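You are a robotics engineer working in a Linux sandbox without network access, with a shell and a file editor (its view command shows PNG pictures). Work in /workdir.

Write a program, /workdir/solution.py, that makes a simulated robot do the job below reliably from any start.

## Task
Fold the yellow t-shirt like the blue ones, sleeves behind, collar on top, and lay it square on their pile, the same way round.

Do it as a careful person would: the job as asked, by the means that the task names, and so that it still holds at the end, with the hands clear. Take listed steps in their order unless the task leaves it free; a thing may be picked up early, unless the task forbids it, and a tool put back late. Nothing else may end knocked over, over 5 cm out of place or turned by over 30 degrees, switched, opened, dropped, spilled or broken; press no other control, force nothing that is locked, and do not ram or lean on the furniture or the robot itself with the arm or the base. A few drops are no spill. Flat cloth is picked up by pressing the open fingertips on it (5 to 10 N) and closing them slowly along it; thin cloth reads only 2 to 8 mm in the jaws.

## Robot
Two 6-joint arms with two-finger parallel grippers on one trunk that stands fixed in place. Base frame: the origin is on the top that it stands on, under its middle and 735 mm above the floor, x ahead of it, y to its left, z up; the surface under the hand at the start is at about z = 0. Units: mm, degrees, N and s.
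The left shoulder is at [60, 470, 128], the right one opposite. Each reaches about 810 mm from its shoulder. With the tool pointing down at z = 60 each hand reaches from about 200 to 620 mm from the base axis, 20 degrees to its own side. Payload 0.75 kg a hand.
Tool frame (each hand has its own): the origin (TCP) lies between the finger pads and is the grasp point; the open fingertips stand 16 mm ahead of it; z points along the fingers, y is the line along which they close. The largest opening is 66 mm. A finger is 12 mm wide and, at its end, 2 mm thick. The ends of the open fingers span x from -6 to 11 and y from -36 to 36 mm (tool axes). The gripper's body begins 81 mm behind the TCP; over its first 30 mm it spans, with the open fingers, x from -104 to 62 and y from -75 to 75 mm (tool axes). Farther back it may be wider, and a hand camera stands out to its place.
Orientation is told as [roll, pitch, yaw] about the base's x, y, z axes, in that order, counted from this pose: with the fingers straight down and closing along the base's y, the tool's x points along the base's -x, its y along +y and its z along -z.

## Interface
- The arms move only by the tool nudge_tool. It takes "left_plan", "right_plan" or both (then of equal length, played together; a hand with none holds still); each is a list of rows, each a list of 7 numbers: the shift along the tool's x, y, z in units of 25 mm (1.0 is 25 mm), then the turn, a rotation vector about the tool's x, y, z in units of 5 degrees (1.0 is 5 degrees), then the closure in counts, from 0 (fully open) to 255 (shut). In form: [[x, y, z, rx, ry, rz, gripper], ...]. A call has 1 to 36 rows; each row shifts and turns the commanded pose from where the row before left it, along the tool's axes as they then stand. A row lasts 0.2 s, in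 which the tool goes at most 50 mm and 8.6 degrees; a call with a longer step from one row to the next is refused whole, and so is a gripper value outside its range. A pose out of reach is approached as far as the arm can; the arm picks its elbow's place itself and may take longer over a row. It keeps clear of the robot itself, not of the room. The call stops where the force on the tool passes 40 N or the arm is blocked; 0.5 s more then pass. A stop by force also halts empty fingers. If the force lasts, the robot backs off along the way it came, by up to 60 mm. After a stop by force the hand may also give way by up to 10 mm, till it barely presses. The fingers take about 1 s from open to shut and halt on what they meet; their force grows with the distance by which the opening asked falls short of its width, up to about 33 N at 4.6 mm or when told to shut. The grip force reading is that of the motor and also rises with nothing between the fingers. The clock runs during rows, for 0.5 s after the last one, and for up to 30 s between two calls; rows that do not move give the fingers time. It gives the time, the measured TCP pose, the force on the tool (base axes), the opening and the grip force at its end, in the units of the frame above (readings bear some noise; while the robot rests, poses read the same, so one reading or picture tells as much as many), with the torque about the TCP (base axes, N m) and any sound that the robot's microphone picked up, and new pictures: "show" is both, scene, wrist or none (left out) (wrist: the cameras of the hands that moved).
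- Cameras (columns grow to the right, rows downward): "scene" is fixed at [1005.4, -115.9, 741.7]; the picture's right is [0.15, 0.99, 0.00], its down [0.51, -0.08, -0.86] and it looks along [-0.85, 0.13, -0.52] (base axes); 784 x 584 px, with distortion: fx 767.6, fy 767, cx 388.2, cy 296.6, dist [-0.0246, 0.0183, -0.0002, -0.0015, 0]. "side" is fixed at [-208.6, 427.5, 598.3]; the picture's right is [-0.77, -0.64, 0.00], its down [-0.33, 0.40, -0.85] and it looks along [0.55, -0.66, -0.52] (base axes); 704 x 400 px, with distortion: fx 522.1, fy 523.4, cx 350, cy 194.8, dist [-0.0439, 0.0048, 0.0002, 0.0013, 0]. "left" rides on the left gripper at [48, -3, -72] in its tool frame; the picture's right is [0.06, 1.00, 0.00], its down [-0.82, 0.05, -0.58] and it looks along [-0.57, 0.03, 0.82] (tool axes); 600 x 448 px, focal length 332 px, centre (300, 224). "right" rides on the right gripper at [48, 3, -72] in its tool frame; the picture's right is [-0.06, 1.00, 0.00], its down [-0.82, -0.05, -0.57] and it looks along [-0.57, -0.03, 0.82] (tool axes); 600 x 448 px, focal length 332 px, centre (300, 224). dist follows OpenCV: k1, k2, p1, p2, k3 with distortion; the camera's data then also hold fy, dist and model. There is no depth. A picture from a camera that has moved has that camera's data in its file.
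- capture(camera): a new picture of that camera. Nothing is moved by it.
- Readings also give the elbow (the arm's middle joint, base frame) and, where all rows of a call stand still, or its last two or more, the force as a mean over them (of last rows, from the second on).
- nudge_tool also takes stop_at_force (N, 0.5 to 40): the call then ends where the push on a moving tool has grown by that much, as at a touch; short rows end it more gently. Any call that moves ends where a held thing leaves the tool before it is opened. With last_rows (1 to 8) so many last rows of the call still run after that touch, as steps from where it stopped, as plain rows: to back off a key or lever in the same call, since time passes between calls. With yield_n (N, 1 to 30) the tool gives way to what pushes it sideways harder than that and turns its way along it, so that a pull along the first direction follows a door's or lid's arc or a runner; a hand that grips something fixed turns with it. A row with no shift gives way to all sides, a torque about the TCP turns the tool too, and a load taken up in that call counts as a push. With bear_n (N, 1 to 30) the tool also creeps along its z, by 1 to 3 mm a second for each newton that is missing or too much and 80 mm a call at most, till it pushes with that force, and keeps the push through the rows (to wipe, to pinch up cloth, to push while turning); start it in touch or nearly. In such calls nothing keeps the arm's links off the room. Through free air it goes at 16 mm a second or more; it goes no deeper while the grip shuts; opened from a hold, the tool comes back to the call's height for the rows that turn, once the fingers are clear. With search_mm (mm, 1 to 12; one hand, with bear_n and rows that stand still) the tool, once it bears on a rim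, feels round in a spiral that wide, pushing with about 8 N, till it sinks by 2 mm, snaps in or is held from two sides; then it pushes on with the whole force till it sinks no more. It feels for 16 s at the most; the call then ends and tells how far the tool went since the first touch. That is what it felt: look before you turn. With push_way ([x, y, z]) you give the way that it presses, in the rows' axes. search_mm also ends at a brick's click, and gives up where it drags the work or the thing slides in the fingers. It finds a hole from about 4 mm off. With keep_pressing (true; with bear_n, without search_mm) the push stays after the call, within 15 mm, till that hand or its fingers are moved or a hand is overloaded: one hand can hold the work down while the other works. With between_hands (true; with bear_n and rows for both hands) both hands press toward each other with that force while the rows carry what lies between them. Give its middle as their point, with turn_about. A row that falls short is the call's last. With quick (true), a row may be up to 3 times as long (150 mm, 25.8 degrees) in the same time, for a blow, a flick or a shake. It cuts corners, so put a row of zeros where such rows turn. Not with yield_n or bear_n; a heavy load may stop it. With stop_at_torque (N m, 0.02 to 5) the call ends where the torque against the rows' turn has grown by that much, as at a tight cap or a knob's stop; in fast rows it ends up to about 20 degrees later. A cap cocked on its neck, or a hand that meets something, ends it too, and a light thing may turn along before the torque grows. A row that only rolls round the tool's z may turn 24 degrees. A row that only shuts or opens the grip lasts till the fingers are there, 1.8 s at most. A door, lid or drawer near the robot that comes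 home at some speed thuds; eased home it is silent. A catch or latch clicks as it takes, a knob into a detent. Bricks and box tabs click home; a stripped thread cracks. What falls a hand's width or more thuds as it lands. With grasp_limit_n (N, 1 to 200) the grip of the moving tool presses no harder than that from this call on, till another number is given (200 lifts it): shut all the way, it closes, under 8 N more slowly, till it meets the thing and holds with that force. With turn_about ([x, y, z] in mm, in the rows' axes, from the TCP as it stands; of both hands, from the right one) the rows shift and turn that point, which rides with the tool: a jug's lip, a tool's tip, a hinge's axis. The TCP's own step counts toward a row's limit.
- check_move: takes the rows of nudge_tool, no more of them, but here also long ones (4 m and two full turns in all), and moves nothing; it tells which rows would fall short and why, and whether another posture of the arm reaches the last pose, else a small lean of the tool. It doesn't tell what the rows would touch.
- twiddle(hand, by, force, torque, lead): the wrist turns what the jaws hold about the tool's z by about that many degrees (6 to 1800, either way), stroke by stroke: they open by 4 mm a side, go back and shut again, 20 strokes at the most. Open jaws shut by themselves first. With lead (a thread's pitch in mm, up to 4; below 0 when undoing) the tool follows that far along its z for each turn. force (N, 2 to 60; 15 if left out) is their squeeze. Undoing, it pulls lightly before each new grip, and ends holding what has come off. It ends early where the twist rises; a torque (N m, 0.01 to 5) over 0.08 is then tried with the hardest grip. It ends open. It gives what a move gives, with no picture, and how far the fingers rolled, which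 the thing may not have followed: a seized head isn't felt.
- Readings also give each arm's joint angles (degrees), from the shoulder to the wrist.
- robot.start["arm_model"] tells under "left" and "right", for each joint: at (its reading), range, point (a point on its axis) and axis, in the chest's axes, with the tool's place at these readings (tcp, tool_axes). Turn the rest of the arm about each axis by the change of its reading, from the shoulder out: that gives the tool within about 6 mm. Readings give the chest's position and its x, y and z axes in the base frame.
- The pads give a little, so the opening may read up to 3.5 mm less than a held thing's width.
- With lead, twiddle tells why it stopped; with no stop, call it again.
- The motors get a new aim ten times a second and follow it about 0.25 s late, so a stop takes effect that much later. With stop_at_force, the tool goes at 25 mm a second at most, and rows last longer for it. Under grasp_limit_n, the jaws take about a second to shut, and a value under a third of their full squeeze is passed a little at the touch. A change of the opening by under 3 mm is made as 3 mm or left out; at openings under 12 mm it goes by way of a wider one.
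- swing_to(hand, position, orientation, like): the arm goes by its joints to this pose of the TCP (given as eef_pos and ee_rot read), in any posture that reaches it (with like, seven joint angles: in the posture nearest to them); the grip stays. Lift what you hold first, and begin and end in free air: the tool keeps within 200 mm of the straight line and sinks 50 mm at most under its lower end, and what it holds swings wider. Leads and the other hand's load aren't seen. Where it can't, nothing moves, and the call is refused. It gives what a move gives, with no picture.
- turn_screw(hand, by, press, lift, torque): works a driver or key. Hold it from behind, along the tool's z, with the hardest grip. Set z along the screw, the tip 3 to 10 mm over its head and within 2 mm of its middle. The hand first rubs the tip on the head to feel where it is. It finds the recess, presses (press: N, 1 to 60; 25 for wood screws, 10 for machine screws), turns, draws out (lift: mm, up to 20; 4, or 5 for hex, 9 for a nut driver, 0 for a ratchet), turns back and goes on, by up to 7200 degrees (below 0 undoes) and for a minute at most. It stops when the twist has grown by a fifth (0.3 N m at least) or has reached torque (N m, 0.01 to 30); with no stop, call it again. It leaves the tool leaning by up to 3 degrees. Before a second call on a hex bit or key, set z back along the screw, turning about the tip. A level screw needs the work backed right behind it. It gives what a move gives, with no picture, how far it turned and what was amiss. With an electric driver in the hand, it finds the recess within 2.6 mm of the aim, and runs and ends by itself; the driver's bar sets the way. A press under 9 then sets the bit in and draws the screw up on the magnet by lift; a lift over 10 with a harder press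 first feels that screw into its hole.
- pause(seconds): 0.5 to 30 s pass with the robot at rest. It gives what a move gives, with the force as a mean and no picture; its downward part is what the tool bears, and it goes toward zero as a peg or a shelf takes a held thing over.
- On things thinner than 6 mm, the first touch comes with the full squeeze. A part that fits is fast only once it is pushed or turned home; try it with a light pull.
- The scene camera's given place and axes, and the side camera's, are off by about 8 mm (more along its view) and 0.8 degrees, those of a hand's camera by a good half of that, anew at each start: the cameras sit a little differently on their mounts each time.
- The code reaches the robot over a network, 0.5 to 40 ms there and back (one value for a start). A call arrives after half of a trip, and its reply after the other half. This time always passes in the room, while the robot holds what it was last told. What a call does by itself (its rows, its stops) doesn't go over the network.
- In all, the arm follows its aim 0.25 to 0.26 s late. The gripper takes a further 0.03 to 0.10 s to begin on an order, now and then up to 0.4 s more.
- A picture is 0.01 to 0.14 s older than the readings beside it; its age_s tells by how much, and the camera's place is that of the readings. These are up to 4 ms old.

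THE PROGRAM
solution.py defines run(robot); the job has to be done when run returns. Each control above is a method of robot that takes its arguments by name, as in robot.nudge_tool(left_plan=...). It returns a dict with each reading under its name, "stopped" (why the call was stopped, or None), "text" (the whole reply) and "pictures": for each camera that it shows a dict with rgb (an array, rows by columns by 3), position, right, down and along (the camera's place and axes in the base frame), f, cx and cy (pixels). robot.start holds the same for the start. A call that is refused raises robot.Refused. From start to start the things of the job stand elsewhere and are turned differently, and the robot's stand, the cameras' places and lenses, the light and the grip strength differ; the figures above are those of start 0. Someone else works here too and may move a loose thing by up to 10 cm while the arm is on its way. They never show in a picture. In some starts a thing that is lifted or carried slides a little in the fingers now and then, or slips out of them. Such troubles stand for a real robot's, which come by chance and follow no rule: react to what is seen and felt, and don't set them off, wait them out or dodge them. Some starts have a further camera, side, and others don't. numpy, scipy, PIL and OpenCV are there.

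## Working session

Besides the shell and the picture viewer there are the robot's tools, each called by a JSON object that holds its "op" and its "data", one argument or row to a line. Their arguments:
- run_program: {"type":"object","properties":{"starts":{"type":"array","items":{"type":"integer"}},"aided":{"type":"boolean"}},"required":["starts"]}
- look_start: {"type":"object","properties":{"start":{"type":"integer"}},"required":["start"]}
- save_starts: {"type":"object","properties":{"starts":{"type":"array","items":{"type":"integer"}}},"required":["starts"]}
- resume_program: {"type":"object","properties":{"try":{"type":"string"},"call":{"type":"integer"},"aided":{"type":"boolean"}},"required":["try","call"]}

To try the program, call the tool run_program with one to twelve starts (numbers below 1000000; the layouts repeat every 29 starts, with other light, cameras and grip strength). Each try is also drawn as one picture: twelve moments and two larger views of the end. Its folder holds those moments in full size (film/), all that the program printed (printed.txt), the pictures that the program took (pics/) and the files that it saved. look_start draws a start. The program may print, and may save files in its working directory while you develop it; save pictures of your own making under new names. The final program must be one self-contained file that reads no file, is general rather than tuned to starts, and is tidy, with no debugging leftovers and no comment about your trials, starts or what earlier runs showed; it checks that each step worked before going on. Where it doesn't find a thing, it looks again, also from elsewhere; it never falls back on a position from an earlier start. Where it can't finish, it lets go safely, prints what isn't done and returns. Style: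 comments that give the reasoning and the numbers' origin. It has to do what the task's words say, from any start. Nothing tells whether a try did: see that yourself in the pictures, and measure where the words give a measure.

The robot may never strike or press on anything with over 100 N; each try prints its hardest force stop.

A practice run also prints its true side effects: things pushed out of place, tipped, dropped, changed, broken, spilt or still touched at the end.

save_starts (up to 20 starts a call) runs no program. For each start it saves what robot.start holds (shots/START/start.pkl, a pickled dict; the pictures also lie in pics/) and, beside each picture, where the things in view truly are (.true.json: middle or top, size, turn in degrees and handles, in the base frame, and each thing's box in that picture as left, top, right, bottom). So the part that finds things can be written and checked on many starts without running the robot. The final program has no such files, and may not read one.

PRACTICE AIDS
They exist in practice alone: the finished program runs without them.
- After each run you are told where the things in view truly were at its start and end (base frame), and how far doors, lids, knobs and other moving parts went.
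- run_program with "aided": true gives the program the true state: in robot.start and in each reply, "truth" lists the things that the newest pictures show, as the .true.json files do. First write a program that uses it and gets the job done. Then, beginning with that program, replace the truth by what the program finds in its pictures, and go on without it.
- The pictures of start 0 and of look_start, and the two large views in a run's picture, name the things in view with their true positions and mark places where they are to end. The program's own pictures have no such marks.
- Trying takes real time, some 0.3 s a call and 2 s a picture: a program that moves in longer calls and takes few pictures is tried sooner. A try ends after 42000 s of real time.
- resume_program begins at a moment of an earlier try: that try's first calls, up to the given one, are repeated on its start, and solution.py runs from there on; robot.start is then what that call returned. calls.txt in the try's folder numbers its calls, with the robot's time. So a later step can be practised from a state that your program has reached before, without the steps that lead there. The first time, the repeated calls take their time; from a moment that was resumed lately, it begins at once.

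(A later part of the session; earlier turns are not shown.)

{"op": "run_program", "data": {
  "starts": [292,294,296,297,298,299,300,303,304,305,306,307]
}}

```text
start 292: the program ran to its end; ended at 585 s after 303 calls; force stops 0; side effects: none; picture: runs/033_start292/film.png
truly, at the start (base frame, mm): yellow t-shirt middle [301.0, -171.0, 31.0], its own corners (two of the hem, then the upper outer ends) [[333.0, -159.0, 8.0], [307.0, -152.0, 1.0], [242.0, -85.0, 1.0], [329.0, -270.0, 2.0]], the middle of its top edge [258.0, -188.0, 2.0], 21% lying open; folded blue t-shirt middle [206.0, 134.0, 31.0], turned 104.0 degrees; folded blue t-shirt middle [204.0, 135.0, 10.0], turned 103.0 degrees
truly, at the end (base frame, mm): yellow t-shirt middle [235.0, 123.0, 56.0], its own corners (two of the hem, then the upper outer ends) [[174.0, 58.0, 48.0], [151.0, 148.0, 53.0], [208.0, 134.0, 53.0], [181.0, 113.0, 66.0]], the middle of its top edge [117.0, 92.0, 43.0], 29% lying open; folded blue t-shirt middle [219.0, 123.0, 31.0], turned 101.0 degrees; folded blue t-shirt middle [220.0, 123.0, 10.0], turned 100.0 degrees
The shirt is folded and lies on the pile.

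start 294: the program ran to its end; ended at 1209 s after 613 calls; force stops 0; side effects: none; picture: runs/033_start294/film.png
truly, at the start (base frame, mm): yellow t-shirt middle [321.0, 76.0, 31.0], its own corners (two of the hem, then the upper outer ends) [[354.0, 82.0, 8.0], [330.0, 93.0, 1.0], [280.0, 172.0, 1.0], [328.0, -27.0, 2.0]], the middle of its top edge [274.0, 68.0, 2.0], 22% lying open; folded blue t-shirt middle [321.0, 482.0, 31.0], turned 55.0 degrees; folded blue t-shirt middle [320.0, 485.0, 10.0], turned 54.0 degrees
truly, at the end (base frame, mm): yellow t-shirt middle [350.0, 461.0, 56.0], its own corners (two of the hem, then the upper outer ends) [[256.0, 466.0, 46.0], [341.0, 525.0, 50.0], [286.0, 480.0, 61.0], [316.0, 472.0, 47.0]], the middle of its top edge [250.0, 541.0, 43.0], 29% lying open; folded blue t-shirt middle [335.0, 466.0, 31.0], turned 52.0 degrees; folded blue t-shirt middle [328.0, 463.0, 10.0], turned 53.0 degrees
The shirt is folded and lies on the pile.

start 296: the program ran to its end; ended at 1628 s after 824 calls; force stops 0; side effects: none; picture: runs/033_start296/film.png
truly, at the start (base frame, mm): yellow t-shirt middle [280.0, 38.0, 31.0], its own corners (two of the hem, then the upper outer ends) [[310.0, 54.0, 8.0], [284.0, 57.0, 1.0], [211.0, 116.0, 1.0], [319.0, -57.0, 2.0]], the middle of its top edge [239.0, 16.0, 2.0], 22% lying open; folded blue t-shirt middle [416.0, 303.0, 31.0], turned 93.0 degrees; folded blue t-shirt middle [413.0, 305.0, 10.0], turned 92.0 degrees
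truly, at the end (base frame, mm): yellow t-shirt middle [426.0, 294.0, 56.0], its own corners (two of the hem, then the upper outer ends) [[354.0, 245.0, 46.0], [355.0, 350.0, 45.0], [363.0, 323.0, 51.0], [387.0, 257.0, 69.0]], the middle of its top edge [306.0, 290.0, 43.0], 28% lying open; folded blue t-shirt middle [412.0, 289.0, 31.0], turned 98.0 degrees; folded blue t-shirt middle [410.0, 284.0, 10.0], turned 96.0 degrees
The shirt is folded and lies on the pile.

start 297: the program ran to its end; ended at 1984 s after 1030 calls; force stops 0; side effects: none; picture: runs/033_start297/film.png
truly, at the start (base frame, mm): yellow t-shirt middle [220.0, 141.0, 31.0], its own corners (two of the hem, then the upper outer ends) [[188.0, 130.0, 8.0], [213.0, 123.0, 1.0], [275.0, 52.0, 1.0], [196.0, 241.0, 2.0]], the middle of its top edge [264.0, 156.0, 2.0], 22% lying open; folded blue t-shirt middle [162.0, -197.0, 31.0], turned -69.0 degrees; folded blue t-shirt middle [165.0, -198.0, 10.0], turned -70.0 degrees
truly, at the end (base frame, mm): yellow t-shirt middle [146.0, -213.0, 57.0], its own corners (two of the hem, then the upper outer ends) [[203.0, -111.0, 49.0], [223.0, -234.0, 43.0], [202.0, -189.0, 66.0], [157.0, -164.0, 55.0]], the middle of its top edge [262.0, -182.0, 43.0], 28% lying open; folded blue t-shirt middle [167.0, -207.0, 31.0], turned -69.0 degrees; folded blue t-shirt middle [166.0, -207.0, 10.0], turned -69.0 degrees
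The shirt is folded and lies on the pile.

start 298: the program ran to its end; ended at 554 s after 291 calls; force stops 0; side effects: none; picture: runs/033_start298/film.png
truly, at the start (base frame, mm): yellow t-shirt middle [364.0, -190.0, 31.0], its own corners (two of the hem, then the upper outer ends) [[397.0, -193.0, 8.0], [377.0, -176.0, 1.0], [344.0, -88.0, 1.0], [349.0, -293.0, 2.0]], the middle of its top edge [317.0, -189.0, 2.0], 22% lying open; folded blue t-shirt middle [254.0, 247.0, 31.0], turned 56.0 degrees; folded blue t-shirt middle [253.0, 251.0, 10.0], turned 55.0 degrees
truly, at the end (base frame, mm): yellow t-shirt middle [270.0, 225.0, 56.0], its own corners (two of the hem, then the upper outer ends) [[161.0, 242.0, 55.0], [228.0, 291.0, 50.0], [248.0, 209.0, 62.0], [240.0, 238.0, 49.0]], the middle of its top edge [180.0, 300.0, 43.0], 27% lying open; folded blue t-shirt middle [257.0, 242.0, 31.0], turned 54.0 degrees; folded blue t-shirt middle [255.0, 241.0, 10.0], turned 53.0 degrees
The shirt is folded and lies on the pile.

start 299: the program ran to its end; ended at 1816 s after 1203 calls; force stops 0; side effects: none; picture: runs/033_start299/film.png
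truly, at the start (base frame, mm): yellow t-shirt middle [205.0, 213.0, 31.0], its own corners (two of the hem, then the upper outer ends) [[171.0, 216.0, 8.0], [192.0, 199.0, 1.0], [224.0, 111.0, 1.0], [221.0, 316.0, 2.0]], the middle of its top edge [252.0, 211.0, 2.0], 21% lying open; folded blue t-shirt middle [161.0, -188.0, 31.0], turned -112.0 degrees; folded blue t-shirt middle [163.0, -191.0, 10.0], turned -113.0 degrees
truly, at the end (base frame, mm): yellow t-shirt middle [141.0, -191.0, 56.0], its own corners (two of the hem, then the upper outer ends) [[250.0, -121.0, 50.0], [179.0, -262.0, 57.0], [184.0, -145.0, 68.0], [194.0, -241.0, 55.0]], the middle of its top edge [258.0, -217.0, 43.0], 28% lying open; folded blue t-shirt middle [161.0, -197.0, 31.0], turned -100.0 degrees; folded blue t-shirt middle [158.0, -197.0, 10.0], turned -102.0 degrees
Not done: the shirt could not be laid flat

start 300: the program ran to its end; ended at 2084 s after 1092 calls; force stops 0; side effects: none; picture: runs/033_start300/film.png
truly, at the start (base frame, mm): yellow t-shirt middle [216.0, 73.0, 31.0], its own corners (two of the hem, then the upper outer ends) [[192.0, 50.0, 8.0], [218.0, 54.0, 1.0], [305.0, 18.0, 1.0], [151.0, 153.0, 2.0]], the middle of its top edge [249.0, 106.0, 2.0], 22% lying open; folded blue t-shirt middle [249.0, -233.0, 31.0], turned -102.0 degrees; folded blue t-shirt middle [251.0, -236.0, 10.0], turned -103.0 degrees
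truly, at the end (base frame, mm): yellow t-shirt middle [232.0, -216.0, 55.0], its own corners (two of the hem, then the upper outer ends) [[288.0, -166.0, 44.0], [264.0, -272.0, 59.0], [301.0, -220.0, 53.0], [285.0, -236.0, 50.0]], the middle of its top edge [354.0, -257.0, 43.0], 29% lying open; folded blue t-shirt middle [247.0, -229.0, 31.0], turned -104.0 degrees; folded blue t-shirt middle [251.0, -221.0, 10.0], turned -105.0 degrees
The shirt is folded and lies on the pile.

start 303: the program ran to its end; ended at 500 s after 277 calls; force stops 0; side effects: none; picture: runs/033_start303/film.png
truly, at the start (base frame, mm): yellow t-shirt middle [131.0, 150.0, 31.0], its own corners (two of the hem, then the upper outer ends) [[98.0, 147.0, 8.0], [121.0, 134.0, 1.0], [167.0, 52.0, 1.0], [130.0, 254.0, 2.0]], the middle of its top edge [178.0, 156.0, 2.0], 21% lying open; folded blue t-shirt middle [152.0, -234.0, 31.0], turned -66.0 degrees; folded blue t-shirt middle [156.0, -235.0, 10.0], turned -67.0 degrees
truly, at the end (base frame, mm): yellow t-shirt middle [139.0, -242.0, 55.0], its own corners (two of the hem, then the upper outer ends) [[208.0, -158.0, 49.0], [235.0, -255.0, 53.0], [183.0, -206.0, 51.0], [193.0, -238.0, 47.0]], the middle of its top edge [246.0, -204.0, 43.0], 27% lying open; folded blue t-shirt middle [154.0, -235.0, 31.0], turned -67.0 degrees; folded blue t-shirt middle [154.0, -235.0, 10.0], turned -68.0 degrees
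The shirt is folded and lies on the pile.

start 304: the program ran to its end; ended at 1752 s after 922 calls; force stops 0; side effects: none; picture: runs/033_start304/film.png
truly, at the start (base frame, mm): yellow t-shirt middle [130.0, 101.0, 31.0], its own corners (two of the hem, then the upper outer ends) [[97.0, 94.0, 8.0], [121.0, 84.0, 1.0], [176.0, 8.0, 1.0], [116.0, 204.0, 2.0]], the middle of its top edge [175.0, 112.0, 2.0], 21% lying open; folded blue t-shirt middle [123.0, -192.0, 31.0], turned -109.0 degrees; folded blue t-shirt middle [125.0, -195.0, 10.0], turned -110.0 degrees
truly, at the end (base frame, mm): yellow t-shirt middle [114.0, -176.0, 57.0], its own corners (two of the hem, then the upper outer ends) [[202.0, -150.0, 47.0], [161.0, -250.0, 47.0], [110.0, -185.0, 61.0], [137.0, -192.0, 54.0]], the middle of its top edge [220.0, -226.0, 46.0], 26% lying open; folded blue t-shirt middle [133.0, -183.0, 31.0], turned -111.0 degrees; folded blue t-shirt middle [131.0, -179.0, 10.0], turned -111.0 degrees
The shirt is folded and lies on the pile.

start 305: the program ran to its end; ended at 638 s after 327 calls; force stops 0; side effects: none; picture: runs/033_start305/film.png
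truly, at the start (base frame, mm): yellow t-shirt middle [273.0, 66.0, 31.0], its own corners (two of the hem, then the upper outer ends) [[303.0, 82.0, 8.0], [277.0, 85.0, 1.0], [204.0, 144.0, 1.0], [313.0, -29.0, 2.0]], the middle of its top edge [232.0, 44.0, 2.0], 21% lying open; folded blue t-shirt middle [394.0, 415.0, 31.0], turned 119.0 degrees; folded blue t-shirt middle [391.0, 416.0, 10.0], turned 118.0 degrees
truly, at the end (base frame, mm): yellow t-shirt middle [409.0, 407.0, 55.0], its own corners (two of the hem, then the upper outer ends) [[372.0, 314.0, 47.0], [333.0, 416.0, 47.0], [373.0, 373.0, 56.0], [367.0, 388.0, 46.0]], the middle of its top edge [298.0, 346.0, 43.0], 31% lying open; folded blue t-shirt middle [393.0, 398.0, 31.0], turned 115.0 degrees; folded blue t-shirt middle [392.0, 399.0, 10.0], turned 116.0 degrees
The shirt is folded and lies on the pile.

start 306: the program ran to its end; ended at 607 s after 332 calls; force stops 0; side effects: none; picture: runs/033_start306/film.png
truly, at the start (base frame, mm): yellow t-shirt middle [82.0, 224.0, 31.0], its own corners (two of the hem, then the upper outer ends) [[49.0, 222.0, 8.0], [72.0, 209.0, 1.0], [115.0, 126.0, 1.0], [83.0, 328.0, 2.0]], the middle of its top edge [129.0, 229.0, 2.0], 21% lying open; folded blue t-shirt middle [169.0, -194.0, 31.0], turned -103.0 degrees; folded blue t-shirt middle [171.0, -197.0, 10.0], turned -104.0 degrees
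truly, at the end (base frame, mm): yellow t-shirt middle [151.0, -178.0, 55.0], its own corners (two of the hem, then the upper outer ends) [[244.0, -89.0, 56.0], [191.0, -216.0, 53.0], [216.0, -188.0, 51.0], [185.0, -214.0, 59.0]], the middle of its top edge [283.0, -202.0, 43.0], 30% lying open; folded blue t-shirt middle [179.0, -185.0, 31.0], turned -100.0 degrees; folded blue t-shirt middle [182.0, -182.0, 10.0], turned -103.0 degrees
The shirt is folded and lies on the pile.

start 307: the program ran to its end; ended at 4116 s after 2127 calls; force stops 0; side effects: none; picture: runs/033_start307/film.png
truly, at the start (base frame, mm): yellow t-shirt middle [107.0, 153.0, 31.0], its own corners (two of the hem, then the upper outer ends) [[83.0, 130.0, 8.0], [109.0, 134.0, 1.0], [196.0, 98.0, 1.0], [42.0, 233.0, 2.0]], the middle of its top edge [141.0, 186.0, 2.0], 21% lying open; folded blue t-shirt middle [93.0, -240.0, 31.0], turned -100.0 degrees; folded blue t-shirt middle [95.0, -242.0, 10.0], turned -101.0 degrees
truly, at the end (base frame, mm): yellow t-shirt middle [71.0, -228.0, 57.0], its own corners (two of the hem, then the upper outer ends) [[143.0, -196.0, 44.0], [123.0, -277.0, 56.0], [142.0, -269.0, 60.0], [97.0, -206.0, 69.0]], the middle of its top edge [188.0, -239.0, 46.0], 27% lying open; folded blue t-shirt middle [92.0, -244.0, 31.0], turned -98.0 degrees; folded blue t-shirt middle [93.0, -241.0, 10.0], turned -97.0 degrees
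The shirt is folded and lies on the pile.
```

```bash
cd /workdir; ls runs | grep 033; ls runs/033_start299 runs/033_start299/film; ls runs/033_start299/pics | wc -l; ls runs/033_start299/pics | tail -20
```

```text
033_start292
033_start294
033_start296
033_start297
033_start298
033_start299
033_start300
033_start303
033_start304
033_start305
033_start306
033_start307
runs/033_start299:
calls.txt
film
film.png
pics
printed.txt
solution.py

runs/033_start299/film:
00_0s.png
01_70s.png
02_108s.png
03_191s.png
04_277s.png
05_435s.png
06_614s.png
07_900s.png
08_1054s.png
09_1302s.png
10_1523s.png
11_1816s.png
1144
985_right.json
985_right.png
987_left.json
987_left.png
988_right.json
988_right.png
990_left.json
990_left.png
991_right.json
991_right.png
993_left.json
993_left.png
994_right.json
994_right.png
996_left.json
996_left.png
997_right.json
997_right.png
999_left.json
999_left.png
```

```bash
cd /workdir; cat src/h_run.py; cat dev/load.py; cat dev/laid.py
```

```text
# -------------------------------------------------------------- inspection

COLLAR_SEAM, COLLAR_EDGE = 56.0, 42.0       # radii of the two half circles that border the collar's rib


def seams_and_creases(views, frame, height):
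    """A top view of the packet, 1 mm a cell, in which seams and creases are dark lines, and which of its
    cells show plain cloth. It is made of the red light alone, in which the print looks like the cloth."""
    points = frame.grid(280, 300, 1.0)
    laid, quality = zip(*(project(v, np.dstack([v.colour[..., :2], v.shirt]), height, points) for v in views))
    best = np.argmax([np.mean(seen[40:-40, 40:-40] > 0) + 0.02 * seen.mean() for seen in quality])
    red, green, shirt = np.moveaxis(laid[best], -1, 0)
    plain = cv2.erode(np.uint8((shirt > 0.5) & (quality[best] > 0) & (red > green)), disc(2)) > 0
    around = cv2.GaussianBlur(red * plain, (0, 0), 7.0) / (cv2.GaussianBlur(np.float32(plain), (0, 0), 7.0) + 1e-3)
    return np.where(plain, red / (around + 0.02) - 1, 0).clip(-0.25, 0.25), plain, frame.local(points)


def find_collar(lines, uv):
    """The middle of the collar's half circles."""
    du, dv = np.meshgrid(np.arange(-70, 71.0), np.arange(-70, 71.0))
    radius, lower = np.hypot(du, dv), dv < -15

    def ring(r):
        weights = np.exp(-((radius - r) / 2.5) ** 2) * lower
        return weights / weights.sum()

    pattern = ring((COLLAR_SEAM + COLLAR_EDGE) / 2) - (ring(COLLAR_SEAM) + ring(COLLAR_EDGE)) / 2
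    match = cv2.filter2D(lines, -1, pattern, borderType=cv2.BORDER_CONSTANT)
    return uv[np.unravel_index(match.argmax(), match.shape)]


def deepest_crease(lines, where):
    """How dark the darkest straight line of 40 mm is."""
    du, dv = np.meshgrid(np.arange(-20, 21.0), np.arange(-20, 21.0))
    darkest = 0.0
    for c, s in heading(np.arange(0, 180, 15)).T:
        stroke = np.exp(-((du * s - dv * c) / 2.0) ** 2) * (np.hypot(du, dv) <= 20)
        darkest = max(darkest, -cv2.filter2D(lines * where, -1, stroke / stroke.sum()).min())
    return darkest


def silhouette(views):
    """The packet as seen from above. Taken just over the table, it includes what hangs down beside the pile."""
    return footprint(views, "shirt", 12.0, "shirt")


def faults(pile, views):
    """Measures the packet on the pile. Returns each fault as a share of what is allowed: 25 mm for
    the size and the edges and 15 mm for what sticks out are the task's figures."""
    mask, top = silhouette(views), pile.height + 34
    if area(mask & pile.mask) < 0.5 * pile.area or area(footprint(views, "printed", top)) < 35 ** 2:
        raise Trouble("the shirt does not lie face up on the pile")
    packet = Block(mask, pile.frame.v)
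    core, size = np.array([packet.width, packet.length]), np.array([pile.width, pile.length + 5])
    outline = pile.frame.local(rim(mask))
    beyond = np.array([outline.max(0), -outline.min(0)]) - size / 2
    lines, plain, uv = seams_and_creases(views, packet.frame, top)
    collar = find_collar(lines, uv)
    chest = (cv2.erode(np.uint8(plain), disc(10)) > 0) & (np.linalg.norm(uv - collar, axis=2) > COLLAR_SEAM + 10)
    blue = pile.frame.local(MAP_POINTS[footprint(views, "blue", pile.height) & (signed_distance(pile.mask) < 45)])
    return {"the collar is not in the middle": max(abs(collar[0]) / 22, abs(collar[1] - packet.reach[3]) / 35),
            "the pile has moved under the shirt": np.max(np.abs(blue) - size / 2, initial=0) / 20,
            "the shirt is not of the pile's size": np.abs([core[0] - size[0], *beyond.sum(0)]).max() / 25,
            "the shirt's edges are off the pile's": np.abs(beyond).max() / 25,
            "something sticks out": max((packet.reach[:3] - core[[0, 1, 0]] / 2).max(), beyond.max() - 3) / 15,
            # The blue shirts, with their sloping shoulders, fill 0.9 of their rectangle.
            "the shirt is not square": max((0.9 - packet.fill) / 0.08, abs(pile.frame.u @ packet.frame.v) / 0.15),
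            # The weave alone gives 0.05, a pleat 0.15 and more.
            "the shirt is not smooth": deepest_crease(lines, chest & (np.abs(uv) < core / 2 - 12).all(2)) / 0.15}


def worst_bulge(pile, mask, tucked):
    """Where the packet's sides bulge most, apart from the places (side, v) that are tucked in already:
    by how much, the side, where along it, and how far out its edge ought to be."""
    points, bulges = pile.frame.local(MAP_POINTS[mask]), []
    along = np.arange(15 - pile.length / 2, pile.length / 2 - 20, 4.0)
    for side in (-1, 1):
        out = np.array([np.max(side * points[np.abs(points[:, 1] - v) < 3, 0], initial=0) for v in along])
        edge = np.clip(np.percentile(out, 35), pile.width / 2 - 10, pile.width / 2)
        for done, v in tucked:
            out[(done == side) & (np.abs(along - v) < 38)] = 0
        bulges.append((out.max() - edge, side, np.average(along, weights=np.exp((out - out.max()) / 3)), edge))
    return max(bulges)


def tuck_in(bench, bulge, side, v, edge):
    """Lifts what hangs over the pile's side and pushes it in under the chest, just over the pile's top.
    The fingers go 14 mm too far, since the cloth springs back."""
    pile, arms = bench.table.pile, bench.arms
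    out, beside = max(edge + bulge, pile.width / 2) + 16, pile.width / 2 + 8
    plan = bench.plan([[poke(pile.frame.place((side * u, v)), pile.top + z, bearing(-side * pile.frame.u)) for u, z in (
        (out + 10, 90), (out, 15), (out, -8), (beside, 4), (beside, 10), (edge - 14, 10), (out, 14), (out + 10, 90))]],
        25.0, Table(bench.table.limits, pile, pushing=True))
    bench.go_to_start(plan)
    plan.follow(arms, 1, closure={hand: closure_for(40) for hand in plan.paths})
    plan.follow(arms, 4, step=10.0)
    plan.settle(arms)
    plan.follow(arms, 5, step=10.0)
    plan.settle(arms)
    plan.follow(arms)


def examine(bench, allowed, tucks=0):
    """Makes sure that the shirt lies neatly on the pile, and first tucks in its sides so many times at most."""
    pile = bench.table.pile
    views = bench.eyes.inspect(pile.frame)
    shares, tucked = faults(pile, views), []
    while len(tucked) < tucks:
        mask = silhouette(views)
        bulge, side, v, edge = worst_bulge(pile, mask, tucked)
        # A tuck narrows the packet by some 5 mm, so a narrow one that passes is left alone.
        wide = Block(mask, pile.frame.v).width > pile.width - 12
        if not (8 if max(shares.values()) > allowed else 11 if wide else np.inf) < bulge < 35:
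            break
        tucked.append((side, v))
        try:
            tuck_in(bench, bulge, side, v, edge)
        except Trouble:
            bench.let_go()
        views = bench.eyes.inspect(pile.frame)
        shares = faults(pile, views)
    if max(shares.values()) > allowed:
        raise Trouble(max(shares, key=shares.get))


# ----------------------------------------------------------------- the job

# The share of each limit that the attempts may use up. The first ones leave room for the
# cameras' error of some 4 mm; later, a result at the limit is better than yet another folding.
ALLOWANCES = (0.85, 0.85, 0.9, 0.95, 1.0, 1.0)
TIME_GIVEN = 42000.0       # s of real time


def fold_and_stack(bench, allowed):
    if not bench.table:
        bench.get_ready()
    frame = open_out(bench)
    for side in (-1, 1):
        frame = fold_side(bench, frame, side)
    fold_in_half(bench, frame.v)
    stack(bench, frame.v)
    pat_down(bench)
    examine(bench, allowed, 4)
    if not pile_is_home(bench):
        bring_back(bench)
        examine(bench, allowed + 0.2, 2)       # a tuck may have come out; two measurings differ by up to 0.2


def run(robot):
    bench, began, undone = Bench(robot), time.monotonic(), []

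    def succeeds(step, *arguments):
        """Runs a step. After a trouble, notes what is not done and lets go. A ValueError
        comes from an outline so odd that it lacks the part to be measured."""
        try:
            step(*arguments)
            return True
        except (Trouble, ValueError, robot.Refused) as trouble:
            undone.append(str(trouble))
            with contextlib.suppress(robot.Refused):
                bench.let_go()
            return False

    for count, allowed in enumerate(ALLOWANCES, 1):
        undone.clear()
        # A further attempt is begun only if it may take twice as long as the others did on average.
        if succeeds(fold_and_stack, bench, allowed) or (time.monotonic() - began) * (1 + 2 / count) > TIME_GIVEN:
            break
    if undone and not pile_is_home(bench):
        succeeds(bring_back, bench)
    if not pile_is_home(bench, 45):
        undone.append("the pile is not back in its place")
    succeeds(travel, bench.arms, {hand: REST_POSE for hand in HANDS})
    print("Not done: " + "; ".join(undone) if undone else "The shirt is folded and lies on the pile.")
import glob,os,sys
_src=''.join(open(f).read() for f in sorted(glob.glob('/workdir/src/[a-y]_*.py')))+open('/workdir/dev/harness.py').read()
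open('/workdir/dev/_all.py','w').write(_src)
sys.path.insert(0,'/workdir/dev')
from _all import *
from mont import mont
def log(*a): print(*a)
import _all; _all.log=log

import json
def start_truth(s):
    out={}
    for f in sorted(glob.glob(f'/workdir/shots/{s%29}/pics/*.true.json')):
        for t in json.load(open(f))['things']:
            if 'yellow' in t['name']: out['shirt']=t
            elif 'blue' in t['name'] and t['centre'][2]>25: out['pile']=t
    return out

def pic_views(d,upto=None):
    """Views rebuilt from a run's saved pictures (pairs left,right taken together)."""
    import types
    J=lambda f:json.load(open(f[:-4]+'.json'))
    s=int(d.split('start')[1]); st=pickle.load(open(f'/workdir/shots/{s%29}/start.pkl','rb'))
    arms=Arms(types.SimpleNamespace(start=st)); mounts={h:View(arms,h,st['pictures'][h]).mount for h in HANDS}
    fs=[f for f in sorted(glob.glob(d+'/pics/*.png'),key=lambda f:int(os.path.basename(f).split('_')[0])) if '/000_' not in f][:upto]; out=[]
    for pair in zip(fs[::2],fs[1::2]):
        state={}; pics={}
        for f in pair:
            h=f.split('_')[-1][:-4]; j=J(f); A=Rotation.from_matrix(np.transpose([j[k] for k in('right','down','along')])).as_matrix()@mounts[h][1].T
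            state[h+'_eef_pos']=np.array(j['position'])-A@mounts[h][0]; state[h+'_ee_rot']=Rotation.from_matrix(A@FINGERS_DOWN).as_euler('xyz',degrees=True)
            pics[h]={**j,'position':np.array(j['position']),'rgb':cv2.imread(f)[...,::-1].copy()}
        arms.state=state; out+=[View(arms,h,pics[h]) for h in HANDS]
    return arms,out
import sys; sys.path.insert(0,'/workdir/dev')
from load import *
# laid.py TILE COLS dirs... : laid packets in the pile's frame as the program found it
def cases(dirs):
    for d in [d for a in dirs for d in sorted(glob.glob(a),key=lambda d:(d.split('_start')[0],int(d.split('_start')[1])))]:
        fr=tp=None
        for l in open(d+'/log.txt'):
            m=re.match(r'(?:FOUND|PILE) \[\s*(-?[\d.]+)\s+(-?[\d.]+)\] (-?\d+)',l)
            if m: fr=Frame((float(m[1]),float(m[2])),heading(float(m[3])))
            if l.startswith('PILE'): h=float(l.split('[[')[0].split()[-1])
            if l.startswith('TURNING_PLAN'): tp=l.split()[1]
            m=re.match(r'MEASURE (laid\d*)',l)
            if m: yield d,m[1],fr,h,tp
def render(vs,fr,height,size=300):
    P=fr.grid(size,size,1.0)[::-1][:size,:size]; col=np.zeros(P.shape[:2]+(3,),np.float32); best=np.zeros(P.shape[:2])
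    for k,v in enumerate(vs):
        laid,q=project(v,v.colour,height,P); q=q*(3 if k==1 else 1); col[q>best]=laid[q>best]; best=np.maximum(best,q)
    return np.ascontiguousarray(np.clip(col[...,::-1]*215,0,255).astype(np.uint8))
def sheet(ims,w,cols):
    ims=[cv2.resize(im,(w,w*im.shape[0]//im.shape[1]),interpolation=cv2.INTER_AREA) for im in ims]
    while len(ims)%cols: ims.append(ims[0]*0)
    cv2.imwrite('/workdir/view/a.jpg',np.vstack([np.hstack(ims[i:i+cols]) for i in range(0,len(ims),cols)]),[1,88])
if __name__=='__main__':
    ims=[]
    for d,tag,fr,h,tp in cases(sys.argv[3:]):
        im=render(vload(f'{d}/v_{tag}.pkl'),fr,62.); cv2.rectangle(im,(56,36),(244,264),(255,0,0),1)
        cv2.putText(im,f"{d[-11:].split('/')[-1].replace('_start','/')} {tag[4:]} {fr.origin.astype(int)} {bearing(fr.v):.0f} c{tp}",(2,14),0,.45,(0,0,255),1); ims.append(im)
    sheet(ims,int(sys.argv[1]),int(sys.argv[2]))
```

View /workdir/runs/033_start299/film.png

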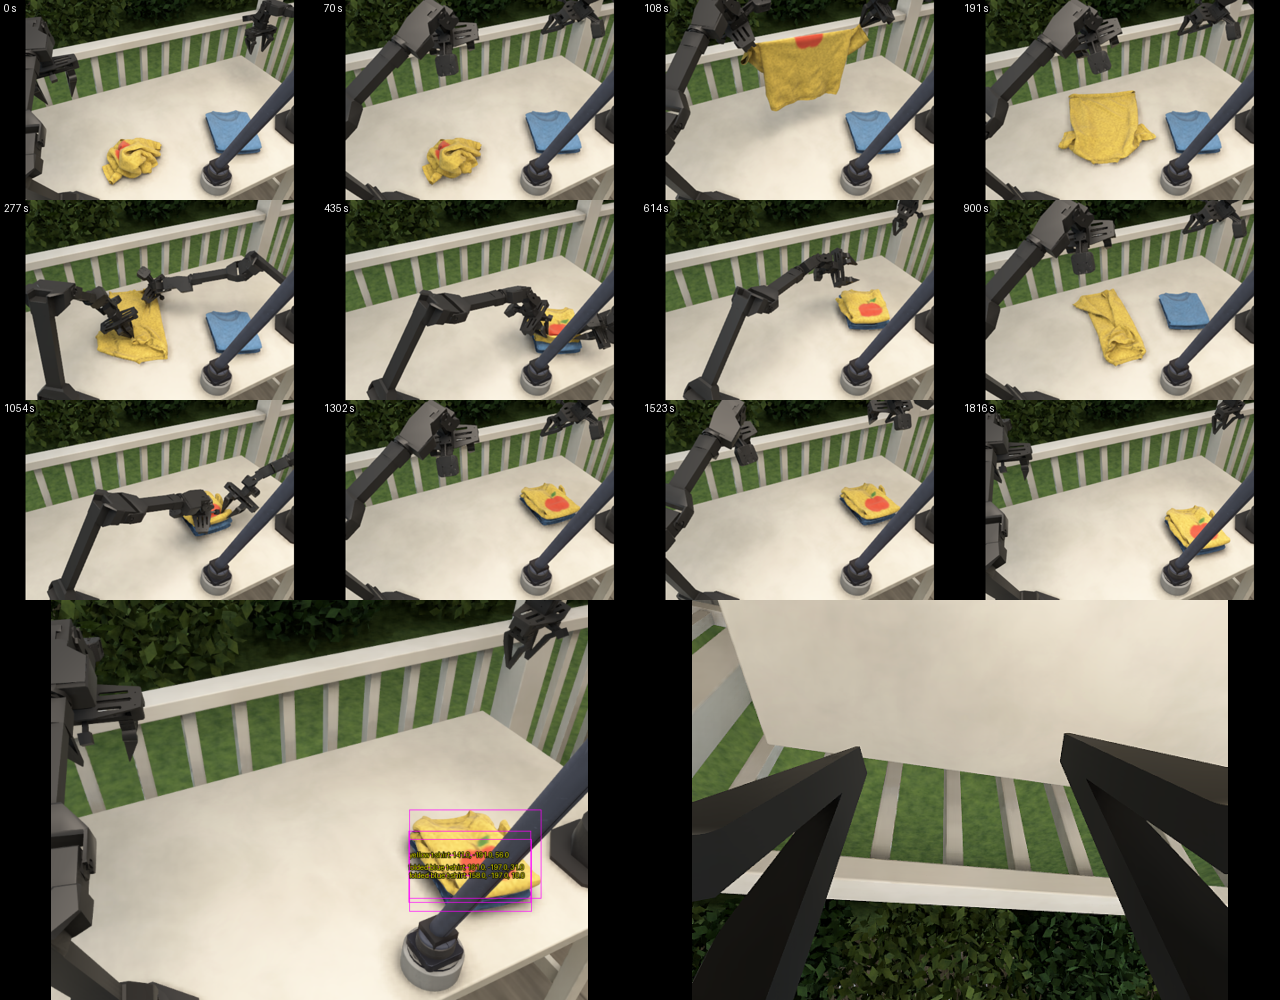

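```bash
cd /workdir; for d in runs/033_start*; do echo $d $(wc -l < $d/calls.txt) $(cat $d/printed.txt); done; head -30 runs/033_start299/calls.txt; grep -il "left the tool\|slip\|leaves" runs/033_start*/calls.txt
```

```text
runs/033_start292 303 The shirt is folded and lies on the pile.
runs/033_start294 613 The shirt is folded and lies on the pile.
runs/033_start296 824 The shirt is folded and lies on the pile.
runs/033_start297 1030 The shirt is folded and lies on the pile.
runs/033_start298 291 The shirt is folded and lies on the pile.
runs/033_start299 1203 Not done: the shirt could not be laid flat
runs/033_start300 1092 The shirt is folded and lies on the pile.
runs/033_start303 277 The shirt is folded and lies on the pile.
runs/033_start304 922 The shirt is folded and lies on the pile.
runs/033_start305 327 The shirt is folded and lies on the pile.
runs/033_start306 332 The shirt is folded and lies on the pile.
runs/033_start307 2127 The shirt is folded and lies on the pile.
1 2.6 s nudge_tool
2 2.6 s capture
3 2.7 s capture
4 6.7 s nudge_tool
5 6.7 s capture
6 6.7 s capture
7 9.2 s nudge_tool
8 9.2 s capture
9 9.2 s capture
10 10.4 s nudge_tool
11 10.4 s capture
12 10.5 s capture
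13 18.4 s nudge_tool
14 19.7 s nudge_tool
15 19.8 s capture
16 19.8 s capture
17 21.7 s nudge_tool
18 21.8 s capture
19 21.8 s capture
20 23.7 s nudge_tool
21 23.7 s capture
22 23.7 s capture
23 26.1 s nudge_tool
24 26.1 s capture
25 26.2 s capture
26 27.7 s nudge_tool
27 27.8 s capture
28 27.8 s capture
29 29.5 s nudge_tool
30 29.6 s capture
```

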